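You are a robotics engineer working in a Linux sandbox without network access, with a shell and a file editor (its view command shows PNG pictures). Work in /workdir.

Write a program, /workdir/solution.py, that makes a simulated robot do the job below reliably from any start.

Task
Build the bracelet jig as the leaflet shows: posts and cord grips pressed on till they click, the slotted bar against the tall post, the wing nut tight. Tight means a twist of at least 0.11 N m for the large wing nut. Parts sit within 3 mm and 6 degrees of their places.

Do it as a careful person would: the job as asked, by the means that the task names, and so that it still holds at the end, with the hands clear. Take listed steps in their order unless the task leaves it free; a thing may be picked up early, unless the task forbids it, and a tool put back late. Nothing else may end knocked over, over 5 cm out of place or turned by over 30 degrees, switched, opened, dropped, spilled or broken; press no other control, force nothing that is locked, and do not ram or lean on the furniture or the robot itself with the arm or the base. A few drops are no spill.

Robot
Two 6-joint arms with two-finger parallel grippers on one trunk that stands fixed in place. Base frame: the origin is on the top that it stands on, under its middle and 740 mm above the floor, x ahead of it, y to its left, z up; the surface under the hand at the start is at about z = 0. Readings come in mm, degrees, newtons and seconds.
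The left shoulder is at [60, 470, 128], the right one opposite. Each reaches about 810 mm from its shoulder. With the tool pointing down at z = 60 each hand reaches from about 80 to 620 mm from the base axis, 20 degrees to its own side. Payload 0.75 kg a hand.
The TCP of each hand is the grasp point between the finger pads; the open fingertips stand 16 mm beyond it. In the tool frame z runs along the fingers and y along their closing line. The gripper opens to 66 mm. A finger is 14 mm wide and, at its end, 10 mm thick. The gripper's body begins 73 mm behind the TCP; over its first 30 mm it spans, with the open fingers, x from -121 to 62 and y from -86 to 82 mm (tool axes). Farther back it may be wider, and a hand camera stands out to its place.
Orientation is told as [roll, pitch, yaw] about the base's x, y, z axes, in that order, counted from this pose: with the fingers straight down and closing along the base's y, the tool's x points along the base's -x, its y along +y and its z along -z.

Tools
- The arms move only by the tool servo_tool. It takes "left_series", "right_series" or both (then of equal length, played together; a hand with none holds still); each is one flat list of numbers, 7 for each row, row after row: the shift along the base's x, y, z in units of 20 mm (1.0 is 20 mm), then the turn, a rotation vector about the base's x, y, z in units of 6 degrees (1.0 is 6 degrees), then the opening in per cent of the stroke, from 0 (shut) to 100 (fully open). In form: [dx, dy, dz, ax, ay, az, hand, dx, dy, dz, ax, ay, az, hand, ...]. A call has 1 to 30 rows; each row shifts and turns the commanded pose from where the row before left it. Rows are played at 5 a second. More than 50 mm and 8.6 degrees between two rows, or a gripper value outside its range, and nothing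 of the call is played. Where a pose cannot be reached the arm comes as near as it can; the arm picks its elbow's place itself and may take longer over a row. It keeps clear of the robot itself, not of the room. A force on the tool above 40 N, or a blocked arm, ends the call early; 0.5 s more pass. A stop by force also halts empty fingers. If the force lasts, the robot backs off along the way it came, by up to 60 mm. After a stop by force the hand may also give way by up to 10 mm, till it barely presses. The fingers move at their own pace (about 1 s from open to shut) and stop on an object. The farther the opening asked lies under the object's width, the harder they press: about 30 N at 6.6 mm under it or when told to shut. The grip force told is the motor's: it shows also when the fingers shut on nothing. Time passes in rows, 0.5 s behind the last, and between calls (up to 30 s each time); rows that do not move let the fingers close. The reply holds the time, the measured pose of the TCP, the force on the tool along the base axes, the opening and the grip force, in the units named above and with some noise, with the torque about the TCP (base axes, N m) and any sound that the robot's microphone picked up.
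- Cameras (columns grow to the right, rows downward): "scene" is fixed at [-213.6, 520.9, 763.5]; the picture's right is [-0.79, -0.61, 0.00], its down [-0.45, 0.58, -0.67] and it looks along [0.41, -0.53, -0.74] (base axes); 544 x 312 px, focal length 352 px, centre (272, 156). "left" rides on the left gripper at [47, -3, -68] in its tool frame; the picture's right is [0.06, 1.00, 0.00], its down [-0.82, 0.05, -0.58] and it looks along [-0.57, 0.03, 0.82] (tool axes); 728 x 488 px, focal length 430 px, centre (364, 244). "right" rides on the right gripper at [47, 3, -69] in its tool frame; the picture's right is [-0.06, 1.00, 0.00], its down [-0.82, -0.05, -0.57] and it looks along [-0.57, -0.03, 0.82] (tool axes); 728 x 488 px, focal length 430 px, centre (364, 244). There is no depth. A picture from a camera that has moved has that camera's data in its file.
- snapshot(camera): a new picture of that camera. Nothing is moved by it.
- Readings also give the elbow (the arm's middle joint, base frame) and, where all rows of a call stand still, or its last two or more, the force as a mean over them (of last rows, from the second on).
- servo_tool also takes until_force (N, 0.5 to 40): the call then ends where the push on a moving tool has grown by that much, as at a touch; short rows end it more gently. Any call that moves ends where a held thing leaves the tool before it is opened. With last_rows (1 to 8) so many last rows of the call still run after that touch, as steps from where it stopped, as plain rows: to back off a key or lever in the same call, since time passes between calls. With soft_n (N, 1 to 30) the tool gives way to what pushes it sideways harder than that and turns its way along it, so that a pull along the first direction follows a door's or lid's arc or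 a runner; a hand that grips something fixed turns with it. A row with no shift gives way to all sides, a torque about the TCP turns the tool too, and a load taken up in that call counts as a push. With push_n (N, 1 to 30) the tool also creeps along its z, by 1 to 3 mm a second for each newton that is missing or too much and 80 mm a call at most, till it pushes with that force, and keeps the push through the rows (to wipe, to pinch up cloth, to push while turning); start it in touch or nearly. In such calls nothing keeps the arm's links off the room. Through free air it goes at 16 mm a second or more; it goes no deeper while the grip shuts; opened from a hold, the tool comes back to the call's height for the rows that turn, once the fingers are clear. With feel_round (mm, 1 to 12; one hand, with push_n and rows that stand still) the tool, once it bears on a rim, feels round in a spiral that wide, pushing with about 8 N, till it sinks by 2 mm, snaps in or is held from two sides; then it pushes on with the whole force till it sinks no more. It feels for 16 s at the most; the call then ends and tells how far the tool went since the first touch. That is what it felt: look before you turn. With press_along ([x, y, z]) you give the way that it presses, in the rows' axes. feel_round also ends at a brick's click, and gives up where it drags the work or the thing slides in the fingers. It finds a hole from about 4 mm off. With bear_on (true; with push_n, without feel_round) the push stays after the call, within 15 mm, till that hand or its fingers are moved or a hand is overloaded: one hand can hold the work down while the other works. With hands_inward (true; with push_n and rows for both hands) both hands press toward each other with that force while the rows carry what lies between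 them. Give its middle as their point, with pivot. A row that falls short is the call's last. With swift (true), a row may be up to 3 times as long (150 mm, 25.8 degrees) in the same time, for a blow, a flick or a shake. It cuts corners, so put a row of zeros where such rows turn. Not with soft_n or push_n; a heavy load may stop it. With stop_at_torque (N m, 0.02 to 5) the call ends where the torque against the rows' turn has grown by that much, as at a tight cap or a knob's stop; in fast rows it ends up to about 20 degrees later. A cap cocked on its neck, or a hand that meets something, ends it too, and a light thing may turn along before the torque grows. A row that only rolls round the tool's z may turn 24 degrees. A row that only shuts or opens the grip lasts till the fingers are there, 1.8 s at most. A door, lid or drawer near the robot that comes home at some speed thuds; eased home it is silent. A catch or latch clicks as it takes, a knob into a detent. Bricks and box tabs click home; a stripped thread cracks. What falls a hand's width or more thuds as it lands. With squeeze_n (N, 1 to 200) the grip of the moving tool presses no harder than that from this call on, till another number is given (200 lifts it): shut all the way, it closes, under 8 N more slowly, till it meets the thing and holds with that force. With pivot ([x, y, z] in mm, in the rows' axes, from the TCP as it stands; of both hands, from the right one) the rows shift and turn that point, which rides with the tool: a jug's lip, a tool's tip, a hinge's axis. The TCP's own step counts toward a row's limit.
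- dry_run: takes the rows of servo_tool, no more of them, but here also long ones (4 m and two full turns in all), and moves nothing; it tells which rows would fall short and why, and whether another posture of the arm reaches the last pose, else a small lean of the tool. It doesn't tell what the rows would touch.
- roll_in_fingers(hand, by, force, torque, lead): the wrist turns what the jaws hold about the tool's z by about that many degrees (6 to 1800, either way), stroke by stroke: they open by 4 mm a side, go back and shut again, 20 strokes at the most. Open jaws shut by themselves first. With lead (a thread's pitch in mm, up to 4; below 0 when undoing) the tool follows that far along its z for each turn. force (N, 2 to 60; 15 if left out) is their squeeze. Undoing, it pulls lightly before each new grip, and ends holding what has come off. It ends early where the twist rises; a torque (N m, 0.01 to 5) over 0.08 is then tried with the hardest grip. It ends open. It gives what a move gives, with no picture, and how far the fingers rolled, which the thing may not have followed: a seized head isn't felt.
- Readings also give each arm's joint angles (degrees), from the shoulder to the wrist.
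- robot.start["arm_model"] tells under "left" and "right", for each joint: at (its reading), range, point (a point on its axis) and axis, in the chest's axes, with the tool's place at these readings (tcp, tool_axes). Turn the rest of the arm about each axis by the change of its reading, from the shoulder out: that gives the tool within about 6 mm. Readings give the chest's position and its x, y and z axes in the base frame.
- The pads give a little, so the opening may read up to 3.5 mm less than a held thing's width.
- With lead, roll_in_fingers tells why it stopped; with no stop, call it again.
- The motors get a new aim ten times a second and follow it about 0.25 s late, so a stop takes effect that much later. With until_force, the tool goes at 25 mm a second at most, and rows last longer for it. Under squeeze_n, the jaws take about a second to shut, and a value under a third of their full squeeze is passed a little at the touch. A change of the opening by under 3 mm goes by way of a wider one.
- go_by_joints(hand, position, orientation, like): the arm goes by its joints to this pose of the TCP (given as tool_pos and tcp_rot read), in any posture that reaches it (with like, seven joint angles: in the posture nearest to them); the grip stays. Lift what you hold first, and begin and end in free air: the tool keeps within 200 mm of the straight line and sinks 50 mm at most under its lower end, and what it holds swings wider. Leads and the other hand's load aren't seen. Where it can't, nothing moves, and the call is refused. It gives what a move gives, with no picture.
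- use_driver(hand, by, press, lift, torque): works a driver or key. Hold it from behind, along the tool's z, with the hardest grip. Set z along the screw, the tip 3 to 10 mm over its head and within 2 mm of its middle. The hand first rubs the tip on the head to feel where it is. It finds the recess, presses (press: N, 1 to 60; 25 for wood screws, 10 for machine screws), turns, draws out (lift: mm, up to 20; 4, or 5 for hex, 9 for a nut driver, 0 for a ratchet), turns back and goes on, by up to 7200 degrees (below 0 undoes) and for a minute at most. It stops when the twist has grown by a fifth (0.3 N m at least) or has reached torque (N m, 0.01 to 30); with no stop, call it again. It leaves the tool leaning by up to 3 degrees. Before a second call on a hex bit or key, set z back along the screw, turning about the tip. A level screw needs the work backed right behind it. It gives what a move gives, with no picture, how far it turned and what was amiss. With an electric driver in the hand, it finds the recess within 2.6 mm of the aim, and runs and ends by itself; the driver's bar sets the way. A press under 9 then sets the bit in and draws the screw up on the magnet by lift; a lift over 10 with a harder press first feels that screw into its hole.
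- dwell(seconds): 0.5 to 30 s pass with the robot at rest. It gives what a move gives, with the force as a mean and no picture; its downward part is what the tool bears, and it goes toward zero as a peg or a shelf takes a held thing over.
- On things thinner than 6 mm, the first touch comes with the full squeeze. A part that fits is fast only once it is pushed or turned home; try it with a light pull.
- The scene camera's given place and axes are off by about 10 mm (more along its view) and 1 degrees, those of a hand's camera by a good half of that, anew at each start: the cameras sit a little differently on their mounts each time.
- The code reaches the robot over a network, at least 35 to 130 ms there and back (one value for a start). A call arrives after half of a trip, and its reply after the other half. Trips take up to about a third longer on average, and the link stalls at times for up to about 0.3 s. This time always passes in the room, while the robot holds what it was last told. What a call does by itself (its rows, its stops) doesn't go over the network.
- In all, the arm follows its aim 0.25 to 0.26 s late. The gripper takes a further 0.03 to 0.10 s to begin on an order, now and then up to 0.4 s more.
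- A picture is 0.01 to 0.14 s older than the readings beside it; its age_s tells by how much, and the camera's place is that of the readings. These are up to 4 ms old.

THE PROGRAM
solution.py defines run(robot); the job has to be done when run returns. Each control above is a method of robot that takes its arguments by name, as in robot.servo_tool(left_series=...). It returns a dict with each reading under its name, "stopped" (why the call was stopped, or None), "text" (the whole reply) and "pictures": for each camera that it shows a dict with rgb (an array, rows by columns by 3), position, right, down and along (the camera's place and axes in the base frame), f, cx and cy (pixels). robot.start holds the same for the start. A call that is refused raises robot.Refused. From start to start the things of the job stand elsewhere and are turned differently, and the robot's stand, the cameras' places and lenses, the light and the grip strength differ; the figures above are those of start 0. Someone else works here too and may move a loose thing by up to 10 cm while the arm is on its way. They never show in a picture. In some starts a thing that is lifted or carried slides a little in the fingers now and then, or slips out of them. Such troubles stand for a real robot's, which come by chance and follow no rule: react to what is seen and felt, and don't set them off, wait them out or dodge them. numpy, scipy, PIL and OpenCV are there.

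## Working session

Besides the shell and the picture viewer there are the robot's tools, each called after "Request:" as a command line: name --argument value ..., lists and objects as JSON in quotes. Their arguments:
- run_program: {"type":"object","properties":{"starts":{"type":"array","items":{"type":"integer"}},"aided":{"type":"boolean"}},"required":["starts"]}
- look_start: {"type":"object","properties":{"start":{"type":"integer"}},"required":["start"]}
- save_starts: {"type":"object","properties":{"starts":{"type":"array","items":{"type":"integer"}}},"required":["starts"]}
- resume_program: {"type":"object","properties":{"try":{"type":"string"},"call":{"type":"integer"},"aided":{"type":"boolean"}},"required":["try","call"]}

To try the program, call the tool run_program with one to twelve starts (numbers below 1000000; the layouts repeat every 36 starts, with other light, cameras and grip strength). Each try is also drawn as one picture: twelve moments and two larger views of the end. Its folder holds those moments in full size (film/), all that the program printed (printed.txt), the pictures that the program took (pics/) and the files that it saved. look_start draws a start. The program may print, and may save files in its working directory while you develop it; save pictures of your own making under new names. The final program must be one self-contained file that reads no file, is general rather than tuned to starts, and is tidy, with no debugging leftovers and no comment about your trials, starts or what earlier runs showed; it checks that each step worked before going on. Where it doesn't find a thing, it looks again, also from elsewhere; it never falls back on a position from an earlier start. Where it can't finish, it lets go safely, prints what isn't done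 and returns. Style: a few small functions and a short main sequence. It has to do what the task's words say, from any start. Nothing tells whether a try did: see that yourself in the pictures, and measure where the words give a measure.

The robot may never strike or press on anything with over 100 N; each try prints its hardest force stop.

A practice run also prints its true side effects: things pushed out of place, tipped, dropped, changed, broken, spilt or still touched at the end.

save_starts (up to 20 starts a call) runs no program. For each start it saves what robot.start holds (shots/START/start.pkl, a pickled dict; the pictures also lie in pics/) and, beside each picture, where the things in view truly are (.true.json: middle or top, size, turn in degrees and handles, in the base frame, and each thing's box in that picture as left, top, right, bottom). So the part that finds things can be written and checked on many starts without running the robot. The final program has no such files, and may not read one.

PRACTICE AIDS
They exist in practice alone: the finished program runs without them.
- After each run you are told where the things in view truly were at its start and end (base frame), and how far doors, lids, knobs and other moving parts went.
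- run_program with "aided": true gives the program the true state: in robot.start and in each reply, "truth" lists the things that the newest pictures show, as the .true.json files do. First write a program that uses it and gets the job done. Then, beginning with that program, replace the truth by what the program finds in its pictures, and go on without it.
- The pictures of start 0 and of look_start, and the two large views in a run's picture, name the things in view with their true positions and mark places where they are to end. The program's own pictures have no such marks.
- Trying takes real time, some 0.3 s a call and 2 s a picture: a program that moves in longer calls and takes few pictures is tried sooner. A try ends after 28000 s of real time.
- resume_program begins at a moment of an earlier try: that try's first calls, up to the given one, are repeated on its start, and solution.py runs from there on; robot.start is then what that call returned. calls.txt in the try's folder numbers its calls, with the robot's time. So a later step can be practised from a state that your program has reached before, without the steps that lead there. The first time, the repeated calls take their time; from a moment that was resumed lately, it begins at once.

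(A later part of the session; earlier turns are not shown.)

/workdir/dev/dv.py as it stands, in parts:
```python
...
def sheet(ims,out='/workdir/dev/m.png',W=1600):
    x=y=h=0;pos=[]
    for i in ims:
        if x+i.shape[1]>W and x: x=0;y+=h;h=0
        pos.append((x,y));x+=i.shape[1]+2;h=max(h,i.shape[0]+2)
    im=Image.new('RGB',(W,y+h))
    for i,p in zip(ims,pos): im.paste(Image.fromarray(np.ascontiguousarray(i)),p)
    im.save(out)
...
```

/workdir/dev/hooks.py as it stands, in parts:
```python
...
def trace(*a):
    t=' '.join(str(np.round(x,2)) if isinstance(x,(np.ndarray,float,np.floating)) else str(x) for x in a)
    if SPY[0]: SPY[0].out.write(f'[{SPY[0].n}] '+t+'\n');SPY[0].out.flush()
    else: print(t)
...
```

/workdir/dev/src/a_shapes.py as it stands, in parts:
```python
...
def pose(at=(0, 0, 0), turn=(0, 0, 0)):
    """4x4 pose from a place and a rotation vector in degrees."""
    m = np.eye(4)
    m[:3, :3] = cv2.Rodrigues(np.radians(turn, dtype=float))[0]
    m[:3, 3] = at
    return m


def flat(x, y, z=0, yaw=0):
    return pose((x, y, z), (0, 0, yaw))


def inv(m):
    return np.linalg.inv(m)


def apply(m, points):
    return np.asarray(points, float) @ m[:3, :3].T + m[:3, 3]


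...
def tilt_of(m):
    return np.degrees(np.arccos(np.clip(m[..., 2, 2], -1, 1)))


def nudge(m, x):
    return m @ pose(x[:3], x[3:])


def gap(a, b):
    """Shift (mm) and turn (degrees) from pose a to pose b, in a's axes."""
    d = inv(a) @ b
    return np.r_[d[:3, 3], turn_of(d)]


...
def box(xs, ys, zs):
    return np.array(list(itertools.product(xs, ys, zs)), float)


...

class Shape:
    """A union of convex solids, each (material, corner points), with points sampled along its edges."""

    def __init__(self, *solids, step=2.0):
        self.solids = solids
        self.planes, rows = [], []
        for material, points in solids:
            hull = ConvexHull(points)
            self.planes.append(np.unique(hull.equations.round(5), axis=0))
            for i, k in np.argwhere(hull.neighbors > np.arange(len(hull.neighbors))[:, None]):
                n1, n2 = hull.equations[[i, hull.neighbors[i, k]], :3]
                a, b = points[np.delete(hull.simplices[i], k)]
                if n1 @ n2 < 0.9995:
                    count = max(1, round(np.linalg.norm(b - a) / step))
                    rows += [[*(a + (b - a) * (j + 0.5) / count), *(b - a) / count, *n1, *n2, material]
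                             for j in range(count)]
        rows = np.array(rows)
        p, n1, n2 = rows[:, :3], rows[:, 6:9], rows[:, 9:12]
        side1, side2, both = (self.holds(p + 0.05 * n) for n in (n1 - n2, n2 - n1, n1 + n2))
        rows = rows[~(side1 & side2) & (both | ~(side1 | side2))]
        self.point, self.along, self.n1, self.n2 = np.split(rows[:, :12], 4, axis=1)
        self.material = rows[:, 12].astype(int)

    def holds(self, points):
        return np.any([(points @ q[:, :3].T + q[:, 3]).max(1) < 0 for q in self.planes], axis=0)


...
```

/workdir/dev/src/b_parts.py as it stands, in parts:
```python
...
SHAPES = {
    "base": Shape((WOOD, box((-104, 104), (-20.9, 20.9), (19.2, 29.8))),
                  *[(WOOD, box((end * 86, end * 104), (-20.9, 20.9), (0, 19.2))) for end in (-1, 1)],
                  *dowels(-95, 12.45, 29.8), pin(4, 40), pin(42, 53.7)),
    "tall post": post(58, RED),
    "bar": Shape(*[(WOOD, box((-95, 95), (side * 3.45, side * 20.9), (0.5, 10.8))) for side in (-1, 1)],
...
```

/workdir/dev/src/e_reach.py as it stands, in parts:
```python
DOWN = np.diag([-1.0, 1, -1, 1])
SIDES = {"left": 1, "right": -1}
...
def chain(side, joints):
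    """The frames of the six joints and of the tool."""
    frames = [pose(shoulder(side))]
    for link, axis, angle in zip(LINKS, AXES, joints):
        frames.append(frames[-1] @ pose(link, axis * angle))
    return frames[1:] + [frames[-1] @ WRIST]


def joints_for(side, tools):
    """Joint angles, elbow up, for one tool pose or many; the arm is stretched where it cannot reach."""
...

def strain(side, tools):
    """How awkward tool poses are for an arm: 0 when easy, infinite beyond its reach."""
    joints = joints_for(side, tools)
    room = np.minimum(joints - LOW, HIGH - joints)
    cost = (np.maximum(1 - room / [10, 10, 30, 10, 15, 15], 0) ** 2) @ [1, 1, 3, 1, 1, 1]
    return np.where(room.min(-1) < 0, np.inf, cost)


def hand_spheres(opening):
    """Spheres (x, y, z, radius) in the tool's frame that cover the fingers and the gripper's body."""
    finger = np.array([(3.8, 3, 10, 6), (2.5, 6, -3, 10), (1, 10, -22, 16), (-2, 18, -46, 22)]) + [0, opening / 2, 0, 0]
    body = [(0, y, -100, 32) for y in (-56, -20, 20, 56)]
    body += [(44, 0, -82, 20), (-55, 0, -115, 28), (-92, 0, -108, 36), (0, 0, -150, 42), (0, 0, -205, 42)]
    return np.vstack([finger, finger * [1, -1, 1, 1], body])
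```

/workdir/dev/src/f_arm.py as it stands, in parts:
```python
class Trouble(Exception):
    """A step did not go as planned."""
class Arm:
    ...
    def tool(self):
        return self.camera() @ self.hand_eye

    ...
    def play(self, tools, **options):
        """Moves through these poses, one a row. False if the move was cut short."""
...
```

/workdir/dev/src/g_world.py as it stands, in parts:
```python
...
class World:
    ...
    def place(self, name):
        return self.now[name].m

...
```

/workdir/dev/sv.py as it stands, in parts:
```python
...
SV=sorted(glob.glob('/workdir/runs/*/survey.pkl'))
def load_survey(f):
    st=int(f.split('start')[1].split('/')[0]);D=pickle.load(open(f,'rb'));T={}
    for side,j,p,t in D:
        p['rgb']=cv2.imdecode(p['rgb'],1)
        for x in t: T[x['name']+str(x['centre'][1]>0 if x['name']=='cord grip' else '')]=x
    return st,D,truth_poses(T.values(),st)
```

```bash
cd /workdir/dev; cat src/g_world.py hooks.py dv.py; cat ../solution.py
```

```text
ARM_DOUBT = spread(*[2.8] * 6, 1.2, 1.2, 1.2, 0.6, 0.6, 0.6)
CAMERA_WOBBLE = spread(0.6, 0.6, 0.6, 0.25, 0.25, 0.25)
MODEL_DOUBT = spread(0.3, 0.3, 0.3, 0.4, 0.4, 0.4)
Sighting = collections.namedtuple("Sighting", "score shown view m sure")


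def level_doubt(m, shift, turn, lift=0.0, tilt=0.0):
    """Covariance, in a pose's own axes, of shifts and turns along the table and of lifts and tilts out of it."""
    axes = np.kron(np.eye(2), m[:3, :3].T)
    return axes @ spread(shift, shift, lift, tilt, tilt, turn) @ axes.T


class Stay:
    """A part for as long as it lies still, with the sightings of it."""

    def __init__(self, m):
        self.first = self.m = m
        self.stiff = inv(level_doubt(m, 60, 30, 0.2, 0.2))
        self.sightings = []


class World:
    """Where the parts are and how far the arms' readings are off, fitted together to all sightings."""

    def __init__(self, arms):
        self.arms, self.shapes = arms, dict(SHAPES)
        self.stays, self.now = [], {}
        self.put("robot", np.eye(4))

    def place(self, name):
        return self.now[name].m

    def put(self, name, m):
        """Takes a part to have come to rest at about this pose."""
        self.stays = [stay for stay in self.stays if len(stay.sightings) > 1 or stay in self.now.values()]
        self.now[name] = Stay(m)
        self.stays.append(self.now[name])
        self.adjust()

    def rates(self, view, m, stay=None):
        """How a pose, as the camera sees it, changes with the unknowns."""
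        frames = chain(view.arm.side, view.joints + view.arm.offsets)
        moves = np.c_[np.array([carried(f)[:, 3:] @ a for f, a in zip(frames, AXES)]).T, carried(frames[-1] @ view.arm.mount)]
        rates = np.zeros((6, 24 + 6 * len(self.stays)))
        rates[:, 12 * self.arms.index(view.arm):][:, :12] = -carried(inv(m)) @ moves
        if stay:
            rates[:, 24 + 6 * self.stays.index(stay):][:, :6] = np.eye(6)
        return rates

    def adjust(self):
        """One robust least-squares step."""
        normal = block_diag(*[inv(ARM_DOUBT)] * 2, *[stay.stiff for stay in self.stays])
        pull = -normal @ np.concatenate([*[np.r_[arm.offsets, gap(inv(arm.hand_eye), arm.mount)] for arm in self.arms],
                                         *[gap(stay.first, stay.m) for stay in self.stays]])
        for stay in self.stays:
            for view, m, weight, fresh in stay.sightings:
                miss, rates = gap(inv(view.camera()) @ stay.m, m), self.rates(view, stay.m, stay)
                weight = weight / (1 + (not fresh) * miss @ weight @ miss / 15)
                normal, pull = normal + rates.T @ weight @ rates, pull + rates.T @ weight @ miss
        self.cover = inv(normal)
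        step = (self.cover @ pull).reshape(-1, 6)
        for arm, offsets, mount in zip(self.arms, step[0:4:2], step[1:4:2]):
            arm.offsets, arm.mount = arm.offsets + offsets, nudge(arm.mount, mount)
        for stay, x in zip(self.stays, step[4:]):
            stay.m = nudge(stay.m, x)

    def doubt(self, view, m, stay=None):
        rates, wobble = self.rates(view, m, stay), carried(inv(m) @ view.camera())
        return rates @ self.cover @ rates.T + wobble @ CAMERA_WOBBLE @ wobble.T

    def learn(self, name, seen):
        wobble = carried(inv(seen.m))
        weight = inv(inv(seen.sure + 1e-5 * np.eye(6)) + wobble @ CAMERA_WOBBLE @ wobble.T + MODEL_DOUBT)
        sightings = self.now[name].sightings
        sightings.append((seen.view, seen.m, weight, True))
        self.adjust()
        sightings[-1] = seen.view, seen.m, weight, False
        self.adjust()

    def others(self, view, *names):
        """Whatever else may show in a view, as (shape, pose in the camera's frame)."""
        eye = inv(view.camera())
        bodies = [(self.shapes[other], eye @ self.place(other)) for other in self.now if other not in names]
        bodies = [(shape, m) for shape, m in bodies if view.inside(view.project(apply(m, shape.point[::5]))).any()]
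        return bodies + [(view.fingers, view.arm.hand_eye)]

    def maps(self, name, view):
        """A view, where it shows a part's colour, and where other things are in the way."""
        others = self.others(view, name, "rest" if name == "washer" else None)
        return view, view.colour_of(self.shapes[name]), view.mask(others, 8 if name == "wing nut" else 2)

    def sight(self, name, view, start, prior, doubt):
        """Fits a part to a view, from a pose near the one it has."""
        shape, eye, others = self.shapes[name], inv(view.camera()), self.others(view, name)
        m, support, sure = fit(view, shape, eye @ start, eye @ prior, doubt, others)
        colour, shown = agreement(view, shape, m, others)
        return Sighting(support * min(1, colour / 0.6), shown, view, m, sure)

    def track(self, name, view):
        """Sights a part about where it is taken to be. None if it is out of view."""
        shape, m = self.shapes[name], self.place(name)
        if agreement(view, shape, inv(view.camera()) @ m, self.others(view, name))[1] < 0.3:
            return None
        doubt = self.doubt(view, m, self.now[name]) + level_doubt(m, 2, 2, 0.3, 0.3)
        seen = self.sight(name, view, m, m, doubt)
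        if seen.score < 0.9:
            shift = np.sqrt(np.trace(doubt[:3, :3]))
            places = np.random.default_rng(0).normal(size=(600, 3)) * [min(shift, 20), min(shift, 20), 5] + [*m[:2, 3], 0]
            lie = pose([*-m[:2, 3], 0]) @ m
            start = search([self.maps(name, view)], shape, lie, places, 1)[0][1]
            seen = max(seen, self.sight(name, view, start, m, doubt), key=lambda s: s.score)
        return seen

    def find(self, name, views, lies=(np.eye(4),)):
        """Searches whole views for a part that rests in one of the given ways."""
        shape, hits = self.shapes[name], []
        self.now.pop(name, None)
        for maps, lie in itertools.product([self.maps(name, view) for view in views], lies):
            points = apply(lie, shape.point)
            places = seed_places(*maps, points[:, 2].mean(), np.ptp(points, axis=0).max())
            if len(places):
                hits += [(score, maps[0], m) for score, m in search([maps], shape, lie, places, 2)]
        tries = []
        for score, view, m in sorted(hits, key=lambda hit: -hit[0])[:6]:
            for m in (m, flat(*m[:2, 3], 0, 180) @ pose([*-m[:2, 3], 0]) @ m)[:1 + (name in ("base", "bar", "rest"))]:
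                tries.append((self.sight(name, view, m, m, self.doubt(view, m) + level_doubt(m, 8, 15, 0.3, 0.5)), m))
                trace("  try", name, views.index(view), score, m[:2, 3], tries[-1][0][:2])  #dev
        seen, m = max(tries, key=lambda t: t[0].score * (0.7 + 0.3 * t[0].shown), default=(None, None))
        if not seen or seen.score < 0.72 or seen.shown < 0.45:
            return False
        self.put(name, m)
        self.learn(name, seen)
        for view in sorted(views, key=lambda v: v.arm is not seen.view.arm):
            again = view is not seen.view and self.track(name, view)
            if again and again.score > 0.8:
                self.learn(name, again)
        return True

    def find_leaflet(self, views):
        """Finds the leaflet's stand ahead of the robot, by its lower edges, to keep the hands off it."""
        places = box(range(370, 600, 12), range(-330, 331, 30), range(-114, -65, 6))
        maps = [self.maps("leaflet", view) for view in views if view.camera()[0, 2] > 0]
        score, m = search(maps, self.shapes["leaflet"], np.eye(4), places, 1)[0]
        trace("leaflet", score, m[:2, 3], yaw_of(m))  #dev
        self.put("leaflet", m)
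import pickle,os,time,json
class Spy:
    def __init__(s,r):
        s.r=r;s.start=r.start;s.Refused=r.Refused;s.log=[];s.out=open('trace.txt','w');s.truth=r.start.get('truth');s.n=0
    def __getattr__(s,name):
        def call(**k):
            rep=getattr(s.r,name)(**k);s.n+=1
            s.log.append((name,k,{**rep,'pictures':{c:{a:b for a,b in p.items() if a!='rgb'} for c,p in rep.get('pictures',{}).items()}}))
            if name=='snapshot': s.truth=rep.get('truth')
            else:
                ex=[x for x in rep['text'].split('\n') if not x.startswith(('left_','right_','chest','time','left joints','right joints','stops so','truth'))]
                sd='left' if 'left_series' in k or k.get('hand')=='left' else 'right'
                if name!='dry_run':
                    ser=np.reshape(k.get(sd+'_series',[0]*7),(-1,7))
                    s.out.write(f"   #{s.n} {name[:5]} {sd[0]} n{len(ser)} d{(ser[:,:3].sum(0)*20).round(1)} {({a:b for a,b in k.items() if 'series' not in a}) or ''} -> {rep[sd+'_tool_pos']} {rep[sd+'_tcp_rot']} F{rep[sd+'_contact_force']} Tz{rep[sd+'_torque'][2]} w{rep[sd+'_grip_width']} {' | '.join(ex)}\n");s.out.flush()
            return rep
        return call
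    def save(s): pickle.dump(s.log,open('calls.pkl','wb'))
SPY=[None]
def trace(*a):
    t=' '.join(str(np.round(x,2)) if isinstance(x,(np.ndarray,float,np.floating)) else str(x) for x in a)
    if SPY[0]: SPY[0].out.write(f'[{SPY[0].n}] '+t+'\n');SPY[0].out.flush()
    else: print(t)
np.set_printoptions(precision=2,suppress=True,linewidth=200)
import pickle,json,glob,os,sys,time
os.environ['OMP_NUM_THREADS']='1';os.environ['OPENBLAS_NUM_THREADS']='1'
for f in sorted(glob.glob('/workdir/dev/src/*.py'))+['/workdir/dev/hooks.py']: exec(compile(open(f).read(),f,'exec'))
cv2.setNumThreads(1)
from PIL import Image
def loadpic(path):
    d=json.load(open(path.replace('.png','.json')));d['rgb']=np.array(Image.open(path).convert('RGB'));return d
def overlay(view,bodies,sc=2,crop=True,others=()):
    im=cv2.resize(view.rgb.astype('uint8'),None,fx=sc,fy=sc,interpolation=cv2.INTER_CUBIC);allp=[np.zeros((0,2))]
    for k,(s,m) in enumerate(bodies):
        i,uv,step,sides=visible_edges(view,s,m,[b for j,b in enumerate(bodies) if j!=k]+list(others))
        for a,d in zip(uv,step):
            p,q=((a-d*.25+.5)*sc-.5)*16,((a+d*.25+.5)*sc-.5)*16
            cv2.line(im,tuple(p.astype(int).tolist()),tuple(q.astype(int).tolist()),[(255,0,255),(0,80,255),(0,255,255),(255,255,0)][k%4],1,cv2.LINE_AA,4)
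        allp.append(uv)
    if crop and len(np.vstack(allp)):
        allp=np.vstack(allp)*sc;lo=np.maximum(allp.min(0)-25,0).astype(int);hi=(allp.max(0)+25).astype(int);im=im[lo[1]:hi[1],lo[0]:hi[0]]
    return im
def sheet(ims,out='/workdir/dev/m.png',W=1600):
    x=y=h=0;pos=[]
    for i in ims:
        if x+i.shape[1]>W and x: x=0;y+=h;h=0
        pos.append((x,y));x+=i.shape[1]+2;h=max(h,i.shape[0]+2)
    im=Image.new('RGB',(W,y+h))
    for i,p in zip(ims,pos): im.paste(Image.fromarray(np.ascontiguousarray(i)),p)
    im.save(out)
NAMES={'ruled jig base':'base','slotted jig bar':'bar','nylon washer':'washer','tall jig post':'tall post','large wing nut':'wing nut','short jig post':'short post','hardware rest':'rest','jig leaflet':'leaflet'}
def truth_poses(things,start=0):
    out={}
    for t in things:
        n=NAMES.get(t['name'])
        if t['name']=='cord grip': n='red grip' if (t['centre'][1]>0)!=(start%36 in(7,23)) else 'green grip'
        if n: out[n]=flat(t['centre'][0],t['centre'][1],t['foot_top_z'][0],t['yaw'])
    return out
import glob
for f in sorted(glob.glob('/workdir/dev/src/*.py'))+['/workdir/dev/hooks.py']: exec(compile(open(f).read(),f,'exec'))
def go(a,T):
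    q0,q1=joints_for(a.side,a.tool()),joints_for(a.side,T);n=int(np.abs(q1-q0).sum()/7)+2
    a.play([chain(a.side,q0+(q1-q0)*t)[-1] for t in np.linspace(0,1,n)[1:]])
def run(robot):
    robot=SPY[0]=Spy(robot);A=[Arm(robot,s) for s in SIDES];D=[]
    park=lambda a:go(a,flat(260,470*SIDES[a.side],240)@DOWN)
    park(A[1])
    for a in A:
        for x,y,yaw,p in[(200,65,0,20),(200,340,0,20),(115,300,-50,10),(145,205,140,10),(145,35,140,10)]:
            go(a,flat(x,y*SIDES[a.side],240,yaw*SIDES[a.side])@pose(turn=(0,p,0))@DOWN)
            r=robot.snapshot(camera=a.side);p=r['pictures'][a.side]
            D.append((a.side,a.joints,{**p,'rgb':cv2.imencode('.png',p['rgb'])[1]},r['truth']))
        if a is A[0]: park(a)
    pickle.dump(D,open('survey.pkl','wb'))
```

```bash
cd /workdir/dev; cat t_find.py t_show.py sv.py lay.py; python3 lay.py | head -60
```

```text
exec(open('/workdir/dev/sv.py').read())
def setup(f):
    st,D,W=load_survey(f)
    class R: start=pickle.load(open(f'/workdir/shots/{st%36}/start.pkl','rb'))
    arms=[Arm(R,s) for s in SIDES];views=[]
    for a in arms:
        E=[d for d in D if d[0]==a.side]
        a.table_colour=np.median([bluest(d[2]) for d in E],0)
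        a.mount=inv(chain(a.side,E[0][1])[-1])@told_pose(E[0][2]);a.hand_eye=inv(a.mount);a.width=66;V=[]
        for _,j,p,t in E: a.joints=j;V.append(View(a,p))
        any(a.find_fingers(v) for v in V);views+=V
    return st,W,World(arms),views
if __name__=='__main__':
  sel=[f for f in SV if len(sys.argv)<2 or f.split('start')[1].split('/')[0] in sys.argv[1:]]
  if len(sel)>1: trace=lambda *a:None
  for f in sel:
    st,W,w,views=setup(f);t0=time.time();out=[]
    for n in['bar','base','rest','red grip','green grip','tall post','short post','washer','wing nut']:
        if n=='wing nut': w.find_leaflet(views)
        w.find(n,views,[pose((0,0,16))] if n=='washer' else [np.eye(4)])
    for n in list(SHAPES)[:-1]:
        if n in w.now and n in W:
            d=gap(W[n],w.place(n));y=d[5] if n in('base','bar','rest') else 0 if n=='washer' else (d[5]+90)%180-90
            out.append(f"{n[:3]}:{np.hypot(*d[:2]):.1f}/{y:.0f}/{len(w.now[n].sightings)}")
        else: out.append(n[:3]+':--')
    print(st,' '.join(out),f'{time.time()-t0:.0f}s',w.arms[0].table_colour.round(),w.arms[1].table_colour.round(),flush=True)
exec(open('/workdir/dev/t_find.py').read().split("if __name__")[0])
trace=lambda *a:None
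ims=[]
for arg in sys.argv[1:]:
    s,n=arg.split(':');f=[f for f in SV if f'start{s}/' in f][0];n=[k for k in SHAPES if k.startswith(n)][0]
    st,W,w,views=setup(f)
    for k in['bar','base','rest','red grip','green grip']:
        if k!=n: w.find(k,views)
    g=w.place('base')@inv(W['base']);w.put(n,g@W[n])
    for v in views:
        m=inv(v.camera())@w.place(n)
        if agreement(v,SHAPES[n],m,w.others(v,n))[1]<.5: continue
        d=w.doubt(v,w.place(n))+level_doubt(w.place(n),4,3,.3,.3);m,sup,_=fit(v,SHAPES[n],m,m,d,w.others(v,n));ag=agreement(v,SHAPES[n],m,w.others(v,n))
        c=v.project(apply(m,SHAPES[n].point)).mean(0).astype(int);c=np.clip(c,50,[678,438]);sl=np.s_[c[1]-50:c[1]+50,c[0]-50:c[0]+50]
        o=overlay(v,[(SHAPES[n],m)],2,False)[2*c[1]-100:2*c[1]+100,2*c[0]-100:2*c[0]+100]
        _,own,hid=w.maps(n,v)
        low=np.hstack([(v.fits[sl][...,[RED,GREEN,WOOD]]*255),np.dstack([own[sl],own[sl],hid[sl]])*255]).astype('uint8')
        im=np.ascontiguousarray(np.vstack([o,low]));cv2.putText(im,f'{s} {sup:.2f} {ag[0]:.2f}',(2,14),0,.5,(0,0,0));ims.append(im)
sheet(ims)
exec(open('/workdir/dev/dv.py').read())
SV=sorted(glob.glob('/workdir/runs/*/survey.pkl'))
def load_survey(f):
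    st=int(f.split('start')[1].split('/')[0]);D=pickle.load(open(f,'rb'));T={}
    for side,j,p,t in D:
        p['rgb']=cv2.imdecode(p['rgb'],1)
        for x in t: T[x['name']+str(x['centre'][1]>0 if x['name']=='cord grip' else '')]=x
    return st,D,truth_poses(T.values(),st)
exec(open('/workdir/dev/dv.py').read())
LAY={}
for s in range(36):
    T={}
    for f in glob.glob(f'/workdir/shots/{s}/pics/*.true.json'):
        for t in json.load(open(f))['things']: T[t['name']+str(t['centre'])]=t
    P=truth_poses(T.values(),s);lf=[t for t in T.values() if 'leaflet' in t['name']]
    st=pickle.load(open(f'/workdir/shots/{s}/start.pkl','rb'))
    LAY[s]=(P,lf,st['left_tool_pos'],st['right_tool_pos'])
if __name__=='__main__':
  for s,(P,lf,l,r) in LAY.items():
    print(s,' '.join(f"{n[:2]}{'' if n[:2]!='ba' else n[2]}:{P[n][0,3]:.0f},{P[n][1,3]:.0f},{yaw_of(P[n]):.0f}" if n in P else n[:2]+':-' for n in ['base','tall post','bar','washer','wing nut','short post','red grip','green grip']),'L',lf and (lf[0]['centre'][:2],lf[0]['yaw']))
0 bas:292,184,65 ta:159,-118,26 bar:107,56,-73 wa:312,-18,-117 wi:239,-233,41 sh:52,239,9 re:85,295,104 gr:147,-258,167 L ([485.0, -4.0], -89.0)
1 bas:192,-50,-173 ta:-46,-93,121 bar:194,113,-167 wa:166,-162,-97 wi:- sh:123,16,62 re:27,194,159 gr:57,-330,-98 L ([472.0, 94.0], -93.0)
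2 bas:90,-50,-90 ta:8,-115,-56 bar:266,61,29 wa:217,-85,-63 wi:164,-249,100 sh:26,179,-161 re:180,337,137 gr:16,-228,64 L ([498.0, -74.0], -93.0)
3 bas:90,-50,-90 ta:130,-306,-72 bar:155,41,86 wa:229,-113,-95 wi:270,-249,118 sh:24,185,24 re:122,225,108 gr:33,-275,-165 L ([436.0, -173.0], -95.0)
4 bas:171,-144,89 ta:65,-156,138 bar:233,119,99 wa:255,-197,-108 wi:309,-37,3 sh:87,41,-152 re:145,173,56 gr:97,-310,62 L ([491.0, -45.0], -93.0)
5 bas:209,85,-101 ta:170,-200,4 bar:170,-104,170 wa:- wi:355,-234,92 sh:80,41,-65 re:23,258,103 gr:66,-279,-44 L ([480.0, -172.0], -90.0)
6 bas:90,-50,-90 ta:9,-224,-16 bar:222,144,-100 wa:- wi:- sh:23,123,-154 re:54,250,-87 gr:157,-189,64 L ([445.0, -82.0], -91.0)
7 bas:210,-50,90 ta:288,-22,-110 bar:121,-54,-110 wa:86,119,62 wi:68,269,-178 sh:194,-245,-63 re:101,-311,13 gr:187,157,-54 L []
8 bas:90,50,-90 ta:131,-111,1 bar:233,33,-88 wa:215,-163,-91 wi:309,-182,129 sh:84,268,-106 re:209,176,0 gr:24,-305,-2 L ([427.0, 112.0], -97.0)
9 bas:139,65,-93 ta:39,-81,73 bar:253,131,115 wa:217,-102,-114 wi:- sh:65,127,-32 re:197,301,135 gr:172,-309,29 L ([506.0, -125.0], -90.0)
10 bas:243,-13,-1 ta:117,-225,122 bar:204,145,-88 wa:225,-134,-68 wi:308,-196,71 sh:40,188,82 re:103,266,-48 gr:207,-305,116 L ([502.0, 138.0], -96.0)
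11 bas:125,-110,-93 ta:197,-206,-18 bar:216,-32,79 wa:300,-183,-109 wi:- sh:223,139,142 re:- gr:223,-427,-151 L ([497.0, -91.0], -98.0)
12 bas:90,50,-90 ta:145,-72,-18 bar:227,126,76 wa:- wi:372,-111,106 sh:34,107,154 re:116,333,-163 gr:144,-240,122 L ([445.0, 146.0], -100.0)
13 bas:90,-50,-90 ta:106,-241,66 bar:227,57,94 wa:- wi:- sh:18,142,-62 re:286,266,-22 gr:190,-352,110 L ([515.0, -8.0], -93.0)
14 bas:123,109,-83 ta:308,-64,-69 bar:287,137,-41 wa:230,-103,-90 wi:240,10,178 sh:34,115,-38 re:135,294,-124 gr:169,-251,58 L []
15 bas:90,50,-90 ta:100,-112,30 bar:262,103,-81 wa:189,-69,-55 wi:189,-176,20 sh:0,118,91 re:91,321,150 gr:123,-245,-45 L ([449.0, -57.0], -85.0)
16 bas:47,-192,102 ta:90,1,-117 bar:283,153,68 wa:- wi:- sh:128,199,54 re:108,264,-36 gr:171,-302,80 L []
17 bas:90,-50,-90 ta:7,-163,-74 bar:296,-28,-108 wa:93,-219,-72 wi:180,-180,18 sh:72,109,-157 re:208,164,-39 gr:254,-224,86 L ([498.0, -151.0], -92.0)
18 bas:90,50,-90 ta:59,-94,-93 bar:204,149,-80 wa:180,-23,-87 wi:334,-185,-137 sh:9,177,143 re:158,341,14 gr:95,-264,-78 L ([424.0, 119.0], -89.0)
19 bas:116,-48,104 ta:76,-266,155 bar:273,-30,24 wa:275,-215,-94 wi:166,-206,9 sh:- re:122,332,104 gr:177,-264,74 L ([505.0, -78.0], -95.0)
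20 bas:90,50,-90 ta:54,-123,96 bar:241,102,-135 wa:155,-118,-111 wi:338,-197,7 sh:83,316,57 re:252,278,-3 gr:49,-223,89 L ([499.0, 59.0], -93.0)
21 bas:90,50,-90 ta:137,-142,53 bar:213,77,106 wa:242,-120,-90 wi:159,-70,-85 sh:0,102,-29 re:43,279,-2 gr:265,-249,-76 L ([448.0, 55.0], -103.0)
22 bas:125,-99,-79 ta:113,-280,-81 bar:261,30,-55 wa:- wi:- sh:172,168,38 re:62,190,155 gr:200,-389,71 L ([482.0, 30.0], -83.0)
23 bas:172,-98,96 ta:190,247,-145 bar:116,108,-169 wa:- wi:75,202,45 sh:278,-53,113 re:160,-275,-136 gr:212,346,59 L []
24 bas:129,-51,-93 ta:115,-205,-128 bar:265,124,77 wa:227,-64,-56 wi:260,-227,175 sh:189,136,-36 re:136,279,-11 gr:295,-313,77 L ([502.0, -92.0], -91.0)
25 bas:90,-50,-90 ta:14,-115,-49 bar:272,12,25 wa:263,-97,-125 wi:231,-210,-77 sh:37,114,-150 re:208,269,140 gr:56,-240,-54 L ([506.0, -61.0], -90.0)
26 bas:90,50,-90 ta:30,-130,75 bar:236,118,-126 wa:235,-39,-104 wi:280,-148,169 sh:70,242,-29 re:224,256,51 gr:172,-290,-9 L ([470.0, 104.0], -90.0)
27 bas:135,-73,-90 ta:44,-143,121 bar:236,136,97 wa:- wi:- sh:-16,217,-84 re:118,210,170 gr:213,-379,-122 L ([450.0, 100.0], -87.0)
28 bas:90,0,-90 ta:-1,-142,-90 bar:245,44,-152 wa:- wi:290,-222,162 sh:48,147,-10 re:119,275,-150 gr:25,-226,30 L ([498.0, 73.0], -83.0)
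29 bas:90,-50,-90 ta:53,-252,129 bar:232,2,157 wa:282,-185,-113 wi:309,-229,86 sh:127,104,14 re:199,273,62 gr:118,-291,-14 L ([491.0, -135.0], -81.0)
30 bas:90,-50,-90 ta:123,-195,-18 bar:230,-41,87 wa:187,-262,-58 wi:309,-203,156 sh:113,88,89 re:143,275,-133 gr:2,-332,-139 L ([475.0, 39.0], -88.0)
31 bas:129,-40,-99 ta:26,-200,-131 bar:285,77,-81 wa:244,-243,-62 wi:40,-113,123 sh:77,161,96 re:168,275,-65 gr:76,-341,150 L ([504.0, 72.0], -94.0)
32 bas:90,50,-90 ta:52,-178,-151 bar:225,45,15 wa:258,-117,-68 wi:160,-228,85 sh:38,217,90 re:154,314,63 gr:190,-357,16 L ([470.0, 149.0], -82.0)
33 bas:102,-76,87 ta:36,-181,178 bar:225,99,-84 wa:237,-119,-93 wi:- sh:-13,186,143 re:63,126,117 gr:173,-289,-114 L ([415.0, -122.0], -79.0)
34 bas:90,50,-90 ta:63,-150,132 bar:240,7,-22 wa:- wi:- sh:2,208,-104 re:163,296,40 gr:115,-268,-99 L ([480.0, 137.0], -95.0)
35 bas:98,74,-87 ta:70,-104,-82 bar:217,237,-101 wa:- wi:259,-188,-60 sh:5,164,-125 re:16,259,-170 gr:34,-269,-69 L ([455.0, 11.0], -91.0)
```

View /workdir/start0/pics/000_scene.png

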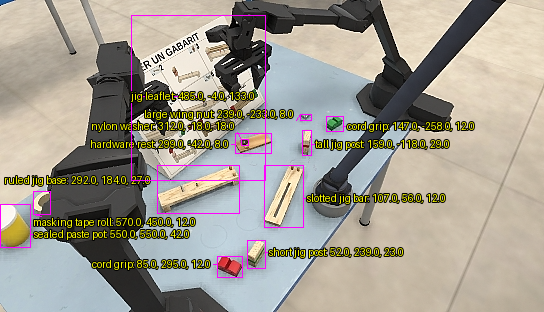

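```bash
cd /workdir/dev; cat > t_v.py <<'E'
exec(open('/workdir/dev/sv.py').read())
st,D,W=load_survey([f for f in SV if f'start{sys.argv[1]}/' in f][0])
sheet([cv2.resize(d[2]['rgb'],None,fx=.54,fy=.54,interpolation=cv2.INTER_AREA) for d in D])
E
python3 t_v.py 10; ls ../runs/011_start10 ../runs/011_start10/* | head -50; cat ../runs/011_start10/printed.txt | head
```

```text
../runs/011_start10/calls.txt
../runs/011_start10/film.png
../runs/011_start10/printed.txt
../runs/011_start10/solution.py
../runs/011_start10/survey.pkl
../runs/011_start10/trace.txt

../runs/011_start10:
calls.txt
film
film.png
pics
printed.txt
solution.py
survey.pkl
trace.txt

../runs/011_start10/film:
00_0s.png
01_6s.png
02_14s.png
03_20s.png
04_26s.png
05_33s.png
06_33s.png
07_42s.png
08_48s.png
09_55s.png
10_61s.png
11_61s.png

../runs/011_start10/pics:
000_left.json
000_left.png
000_right.json
000_right.png
000_scene.json
000_scene.png
004_left.json
004_left.png
007_left.json
007_left.png
011_left.json
011_left.png
014_left.json
014_left.png
021_right.json
021_right.png
024_right.json
024_right.png
```

View /workdir/dev/m.png

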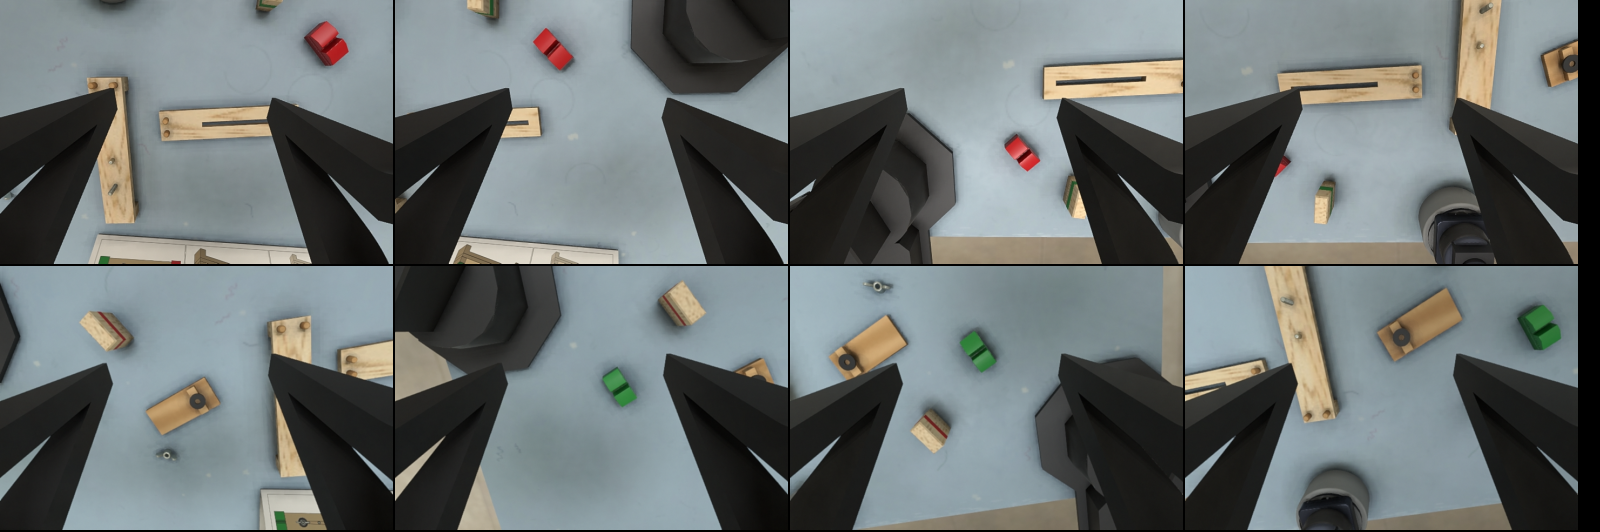

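```bash
cd /workdir/dev; python3 - <<'E'
import json
d=json.load(open('/workdir/shots/10/pics/000_scene.true.json'))
for t in d['things']: print(t)
E
cat > src/h_plan.py <<'E'


PINCH = (3, 0, 10)
Grasp = collections.namedtuple("Grasp", "tool width")
Option = collections.namedtuple("Option", "cost arm grasp goal")
HOLDS = {"base": [((0, 0, 22), 0, 42)], "bar": [((x, 0, 8), 0, 42) for x in (8, -12)],
         "tall post": [((0, 0, 46), 90, 18), ((0, 0, 46), 0, 42)], "short post": [((0, 0, 35), 90, 18), ((0, 0, 35), 0, 42)],
         "red grip": [((0, 0, 9), 90, 24.4)], "green grip": [((0, 0, 9), 90, 24.4)],
         "washer": [((0, 0, 3), 90, 22)], "wing nut": [((0, 0, 8), 0, 13)]}
GRASPS = {name: [Grasp(pose(at, (0, 0, yaw + flip)) @ pose(turn=(0, lean, 0)) @ DOWN @ inv(pose(PINCH)), width)
                 for at, yaw, width in holds for flip in (0, 180) for lean in range(-20, 21, 10)]
          for name, holds in HOLDS.items()}


def lifted(m, height):
    return pose((0, 0, height)) @ m


def clearance(world, tools, spheres, *spared):
    """For each tool pose, the least gap between spheres that ride with the tool and the things on the table."""
    centres = (spheres[:, :3] @ np.swapaxes(tools[:, :3, :3], 1, 2) + tools[:, None, :3, 3]).reshape(-1, 3)
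    least = np.full(len(centres), np.inf)
    for name in set(world.now) - set(spared):
        local = apply(inv(world.place(name)), centres).T
        for q in world.shapes[name].hulls:
            least = np.minimum(least, (q[:, :3] @ local + q[:, 3:]).max(0))
    return (least.reshape(len(tools), -1) - spheres[:, 3]).min(1)


def grasp_costs(world, arm, name, places, *spared):
    """How hard it is to hold a part at each of many places (rows) with each of its grasps (columns)."""
    costs = []
    for grasp in GRASPS[name]:
        tools = places @ grasp.tool
        cost = strain(arm.side, tools, arm.offsets) + strain(arm.side, lifted(tools, 50), arm.offsets)
        cost += ((180 - tilt_of(tools)) / 25) ** 2
        near = np.isfinite(cost)
        if near.any():
            room = clearance(world, tools[near], hand_spheres(min(grasp.width + 16, 66)), name, *spared)
            cost[near] += np.where(room < 0, np.inf, np.maximum(2 - room / 10, 0) ** 2)
        costs.append(cost)
    return np.transpose(costs)


def best_option(world, name, goals, *spared):
    """The arm, grasp and goal with which a part is best taken from where it is to one of the goals."""
    options = []
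    for arm in world.arms:
        cost = grasp_costs(world, arm, name, np.array([world.place(name), *goals]), *spared)
        cost = cost[0] + cost[1:]
        i, k = np.unravel_index(cost.argmin(), cost.shape)
        options.append(Option(cost[i, k], arm, GRASPS[name][k], i))
    return min(options, key=lambda option: option.cost)


def line(start, goal, pace=25):
    step = gap(start, goal)
    count = int(max(np.linalg.norm(step[:3]) / pace, np.linalg.norm(step[3:]) / 6)) + 1
    return [nudge(start, step * (k + 1) / count) for k in range(count)]


def swing(arm, start, goal):
    """Poses along which the joints turn evenly."""
    a, b = joints_for(arm.side, start), joints_for(arm.side, goal)
    knots = [chain(arm.side, a + (b - a) * t)[-1] for t in np.linspace(0, 1, int(np.abs(b - a).max() / 5) + 2)]
    return [m for pair in zip(knots, knots[1:]) for m in line(*pair, 35)]


def travel(world, arm, goal):
    """Goes up, over and down to a pose, no higher than it takes to clear everything."""
    spheres = hand_spheres(max(arm.width, arm.opening))
    if arm.held:
        corners = apply(arm.grip, SHAPES[arm.held].point[::7])
        spheres = np.vstack([spheres, np.c_[corners, np.full(len(corners), 2)]])
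    start, routes = arm.tool(), []
    for height in max(start[2, 3], goal[2, 3]) + np.arange(0, 150, 20):
        up, over = (lifted(m, height - m[2, 3]) for m in (start, goal))
        across = swing(arm, up, over)
        if np.isfinite(strain(arm.side, np.array([up, over]))).all():
            room = min(clearance(world, np.array(across), spheres).min(), 18)
            routes.append((room, line(start, up) + across + line(over, goal)))
    room, route = max(routes, key=lambda r: r[0], default=(0, None))
    trace("travel", arm.side, goal[:3, 3], room)  #dev
    if room < 3 or not arm.play(route):
        raise Trouble(f"the {arm.side} arm could not get to {goal[:3, 3].round()}")


def park(world, arm):
    home = flat(260, 470 * SIDES[arm.side], 240) @ DOWN
    if np.linalg.norm(gap(arm.tool(), home)[:3]) > 70:
        travel(world, arm, home)
E
python3 - <<'E'
import re
p='/workdir/dev/src/a_shapes.py';s=open(p).read()
s=s.replace('''    def __init__(self, *solids, step=2.0):
        self.solids = solids
''','''    def __init__(self, *solids, step=2.0, hulls=None):
        self.solids = solids
        corners = np.vstack([points for _, points in solids])
        self.hulls = hulls or [planes_of(box(*np.c_[corners.min(0), corners.max(0)]))]
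''').replace('''self.planes.append(np.unique(hull.equations.round(5), axis=0))''','''self.planes.append(planes_of(points))''').replace('''class Shape:''','''def planes_of(points):
    return np.unique(ConvexHull(points).equations.round(5), axis=0)


class Shape:''')
open(p,'w').write(s)
p='/workdir/dev/src/b_parts.py';s=open(p).read()
s+='''for each in ("base", "bar", "leaflet", "robot"):
    SHAPES[each].hulls = SHAPES[each].planes
'''
open(p,'w').write(s)
p='/workdir/dev/src/e_reach.py';s=open(p).read()
s=s.replace('def strain(side, tools):','def strain(side, tools, offsets=0):').replace('''    joints = joints_for(side, tools)
    room''','''    joints = joints_for(side, tools) - offsets
    room''')
open(p,'w').write(s)
E
```

```text
{'name': 'ruled jig base', 'centre': [243.0, -13.0, 27.0], 'size': [208.0, 42.0, 54.0], 'yaw': -1.0, 'tilt': 0, 'foot_top_z': [0.0, 54.0], 'box': [246, 121, 309, 162]}
{'name': 'slotted jig bar', 'centre': [204.0, 145.0, 12.0], 'size': [190.0, 42.0, 23.0], 'yaw': -88.0, 'tilt': 0, 'foot_top_z': [0.0, 23.0], 'box': [252, 159, 283, 214]}
{'name': 'nylon washer', 'centre': [225.0, -134.0, 18.0], 'size': [22.0, 21.0, 3.0], 'yaw': -68.0, 'tilt': 0, 'foot_top_z': [16.0, 19.0], 'box': [296, 114, 302, 120]}
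{'name': 'tall jig post', 'centre': [117.0, -225.0, 29.0], 'size': [18.0, 42.0, 58.0], 'yaw': 122.0, 'tilt': 0, 'foot_top_z': [0.0, 58.0], 'box': [333, 101, 348, 116]}
{'name': 'large wing nut', 'centre': [308.0, -196.0, 8.0], 'size': [33.0, 14.0, 16.0], 'yaw': 71.0, 'tilt': 0, 'foot_top_z': [0.0, 16.0]}
{'name': 'short jig post', 'centre': [40.0, 188.0, 23.0], 'size': [18.0, 42.0, 47.0], 'yaw': 82.0, 'tilt': 0, 'foot_top_z': [0.0, 47.0], 'box': [296, 211, 312, 229]}
{'name': 'cord grip', 'centre': [103.0, 266.0, 12.0], 'size': [25.0, 49.0, 24.0], 'yaw': -48.0, 'tilt': 0, 'foot_top_z': [0.0, 24.0], 'box': [262, 227, 281, 241]}
{'name': 'cord grip', 'centre': [207.0, -305.0, 12.0], 'size': [25.0, 49.0, 24.0], 'yaw': 116.0, 'tilt': 0, 'foot_top_z': [0.0, 24.0], 'box': [319, 81, 333, 91]}
{'name': 'jig leaflet', 'centre': [502.0, 138.0, 133.0], 'size': [420.0, 193.0, 265.0], 'yaw': -96.0, 'tilt': 0, 'foot_top_z': [0.0, 265.0], 'box': [95, 40, 247, 209]}
{'name': 'hardware rest', 'centre': [235.0, -159.0, 8.0], 'size': [100.0, 44.0, 16.0], 'yaw': -68.0, 'tilt': 0, 'foot_top_z': [0.0, 16.0], 'box': [292, 100, 307, 126]}
{'name': 'masking tape roll', 'centre': [570.0, 450.0, 12.0], 'size': [68.0, 65.0, 24.0], 'yaw': -90.0, 'tilt': 0, 'foot_top_z': [0.0, 24.0], 'box': [89, 199, 115, 224]}
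```

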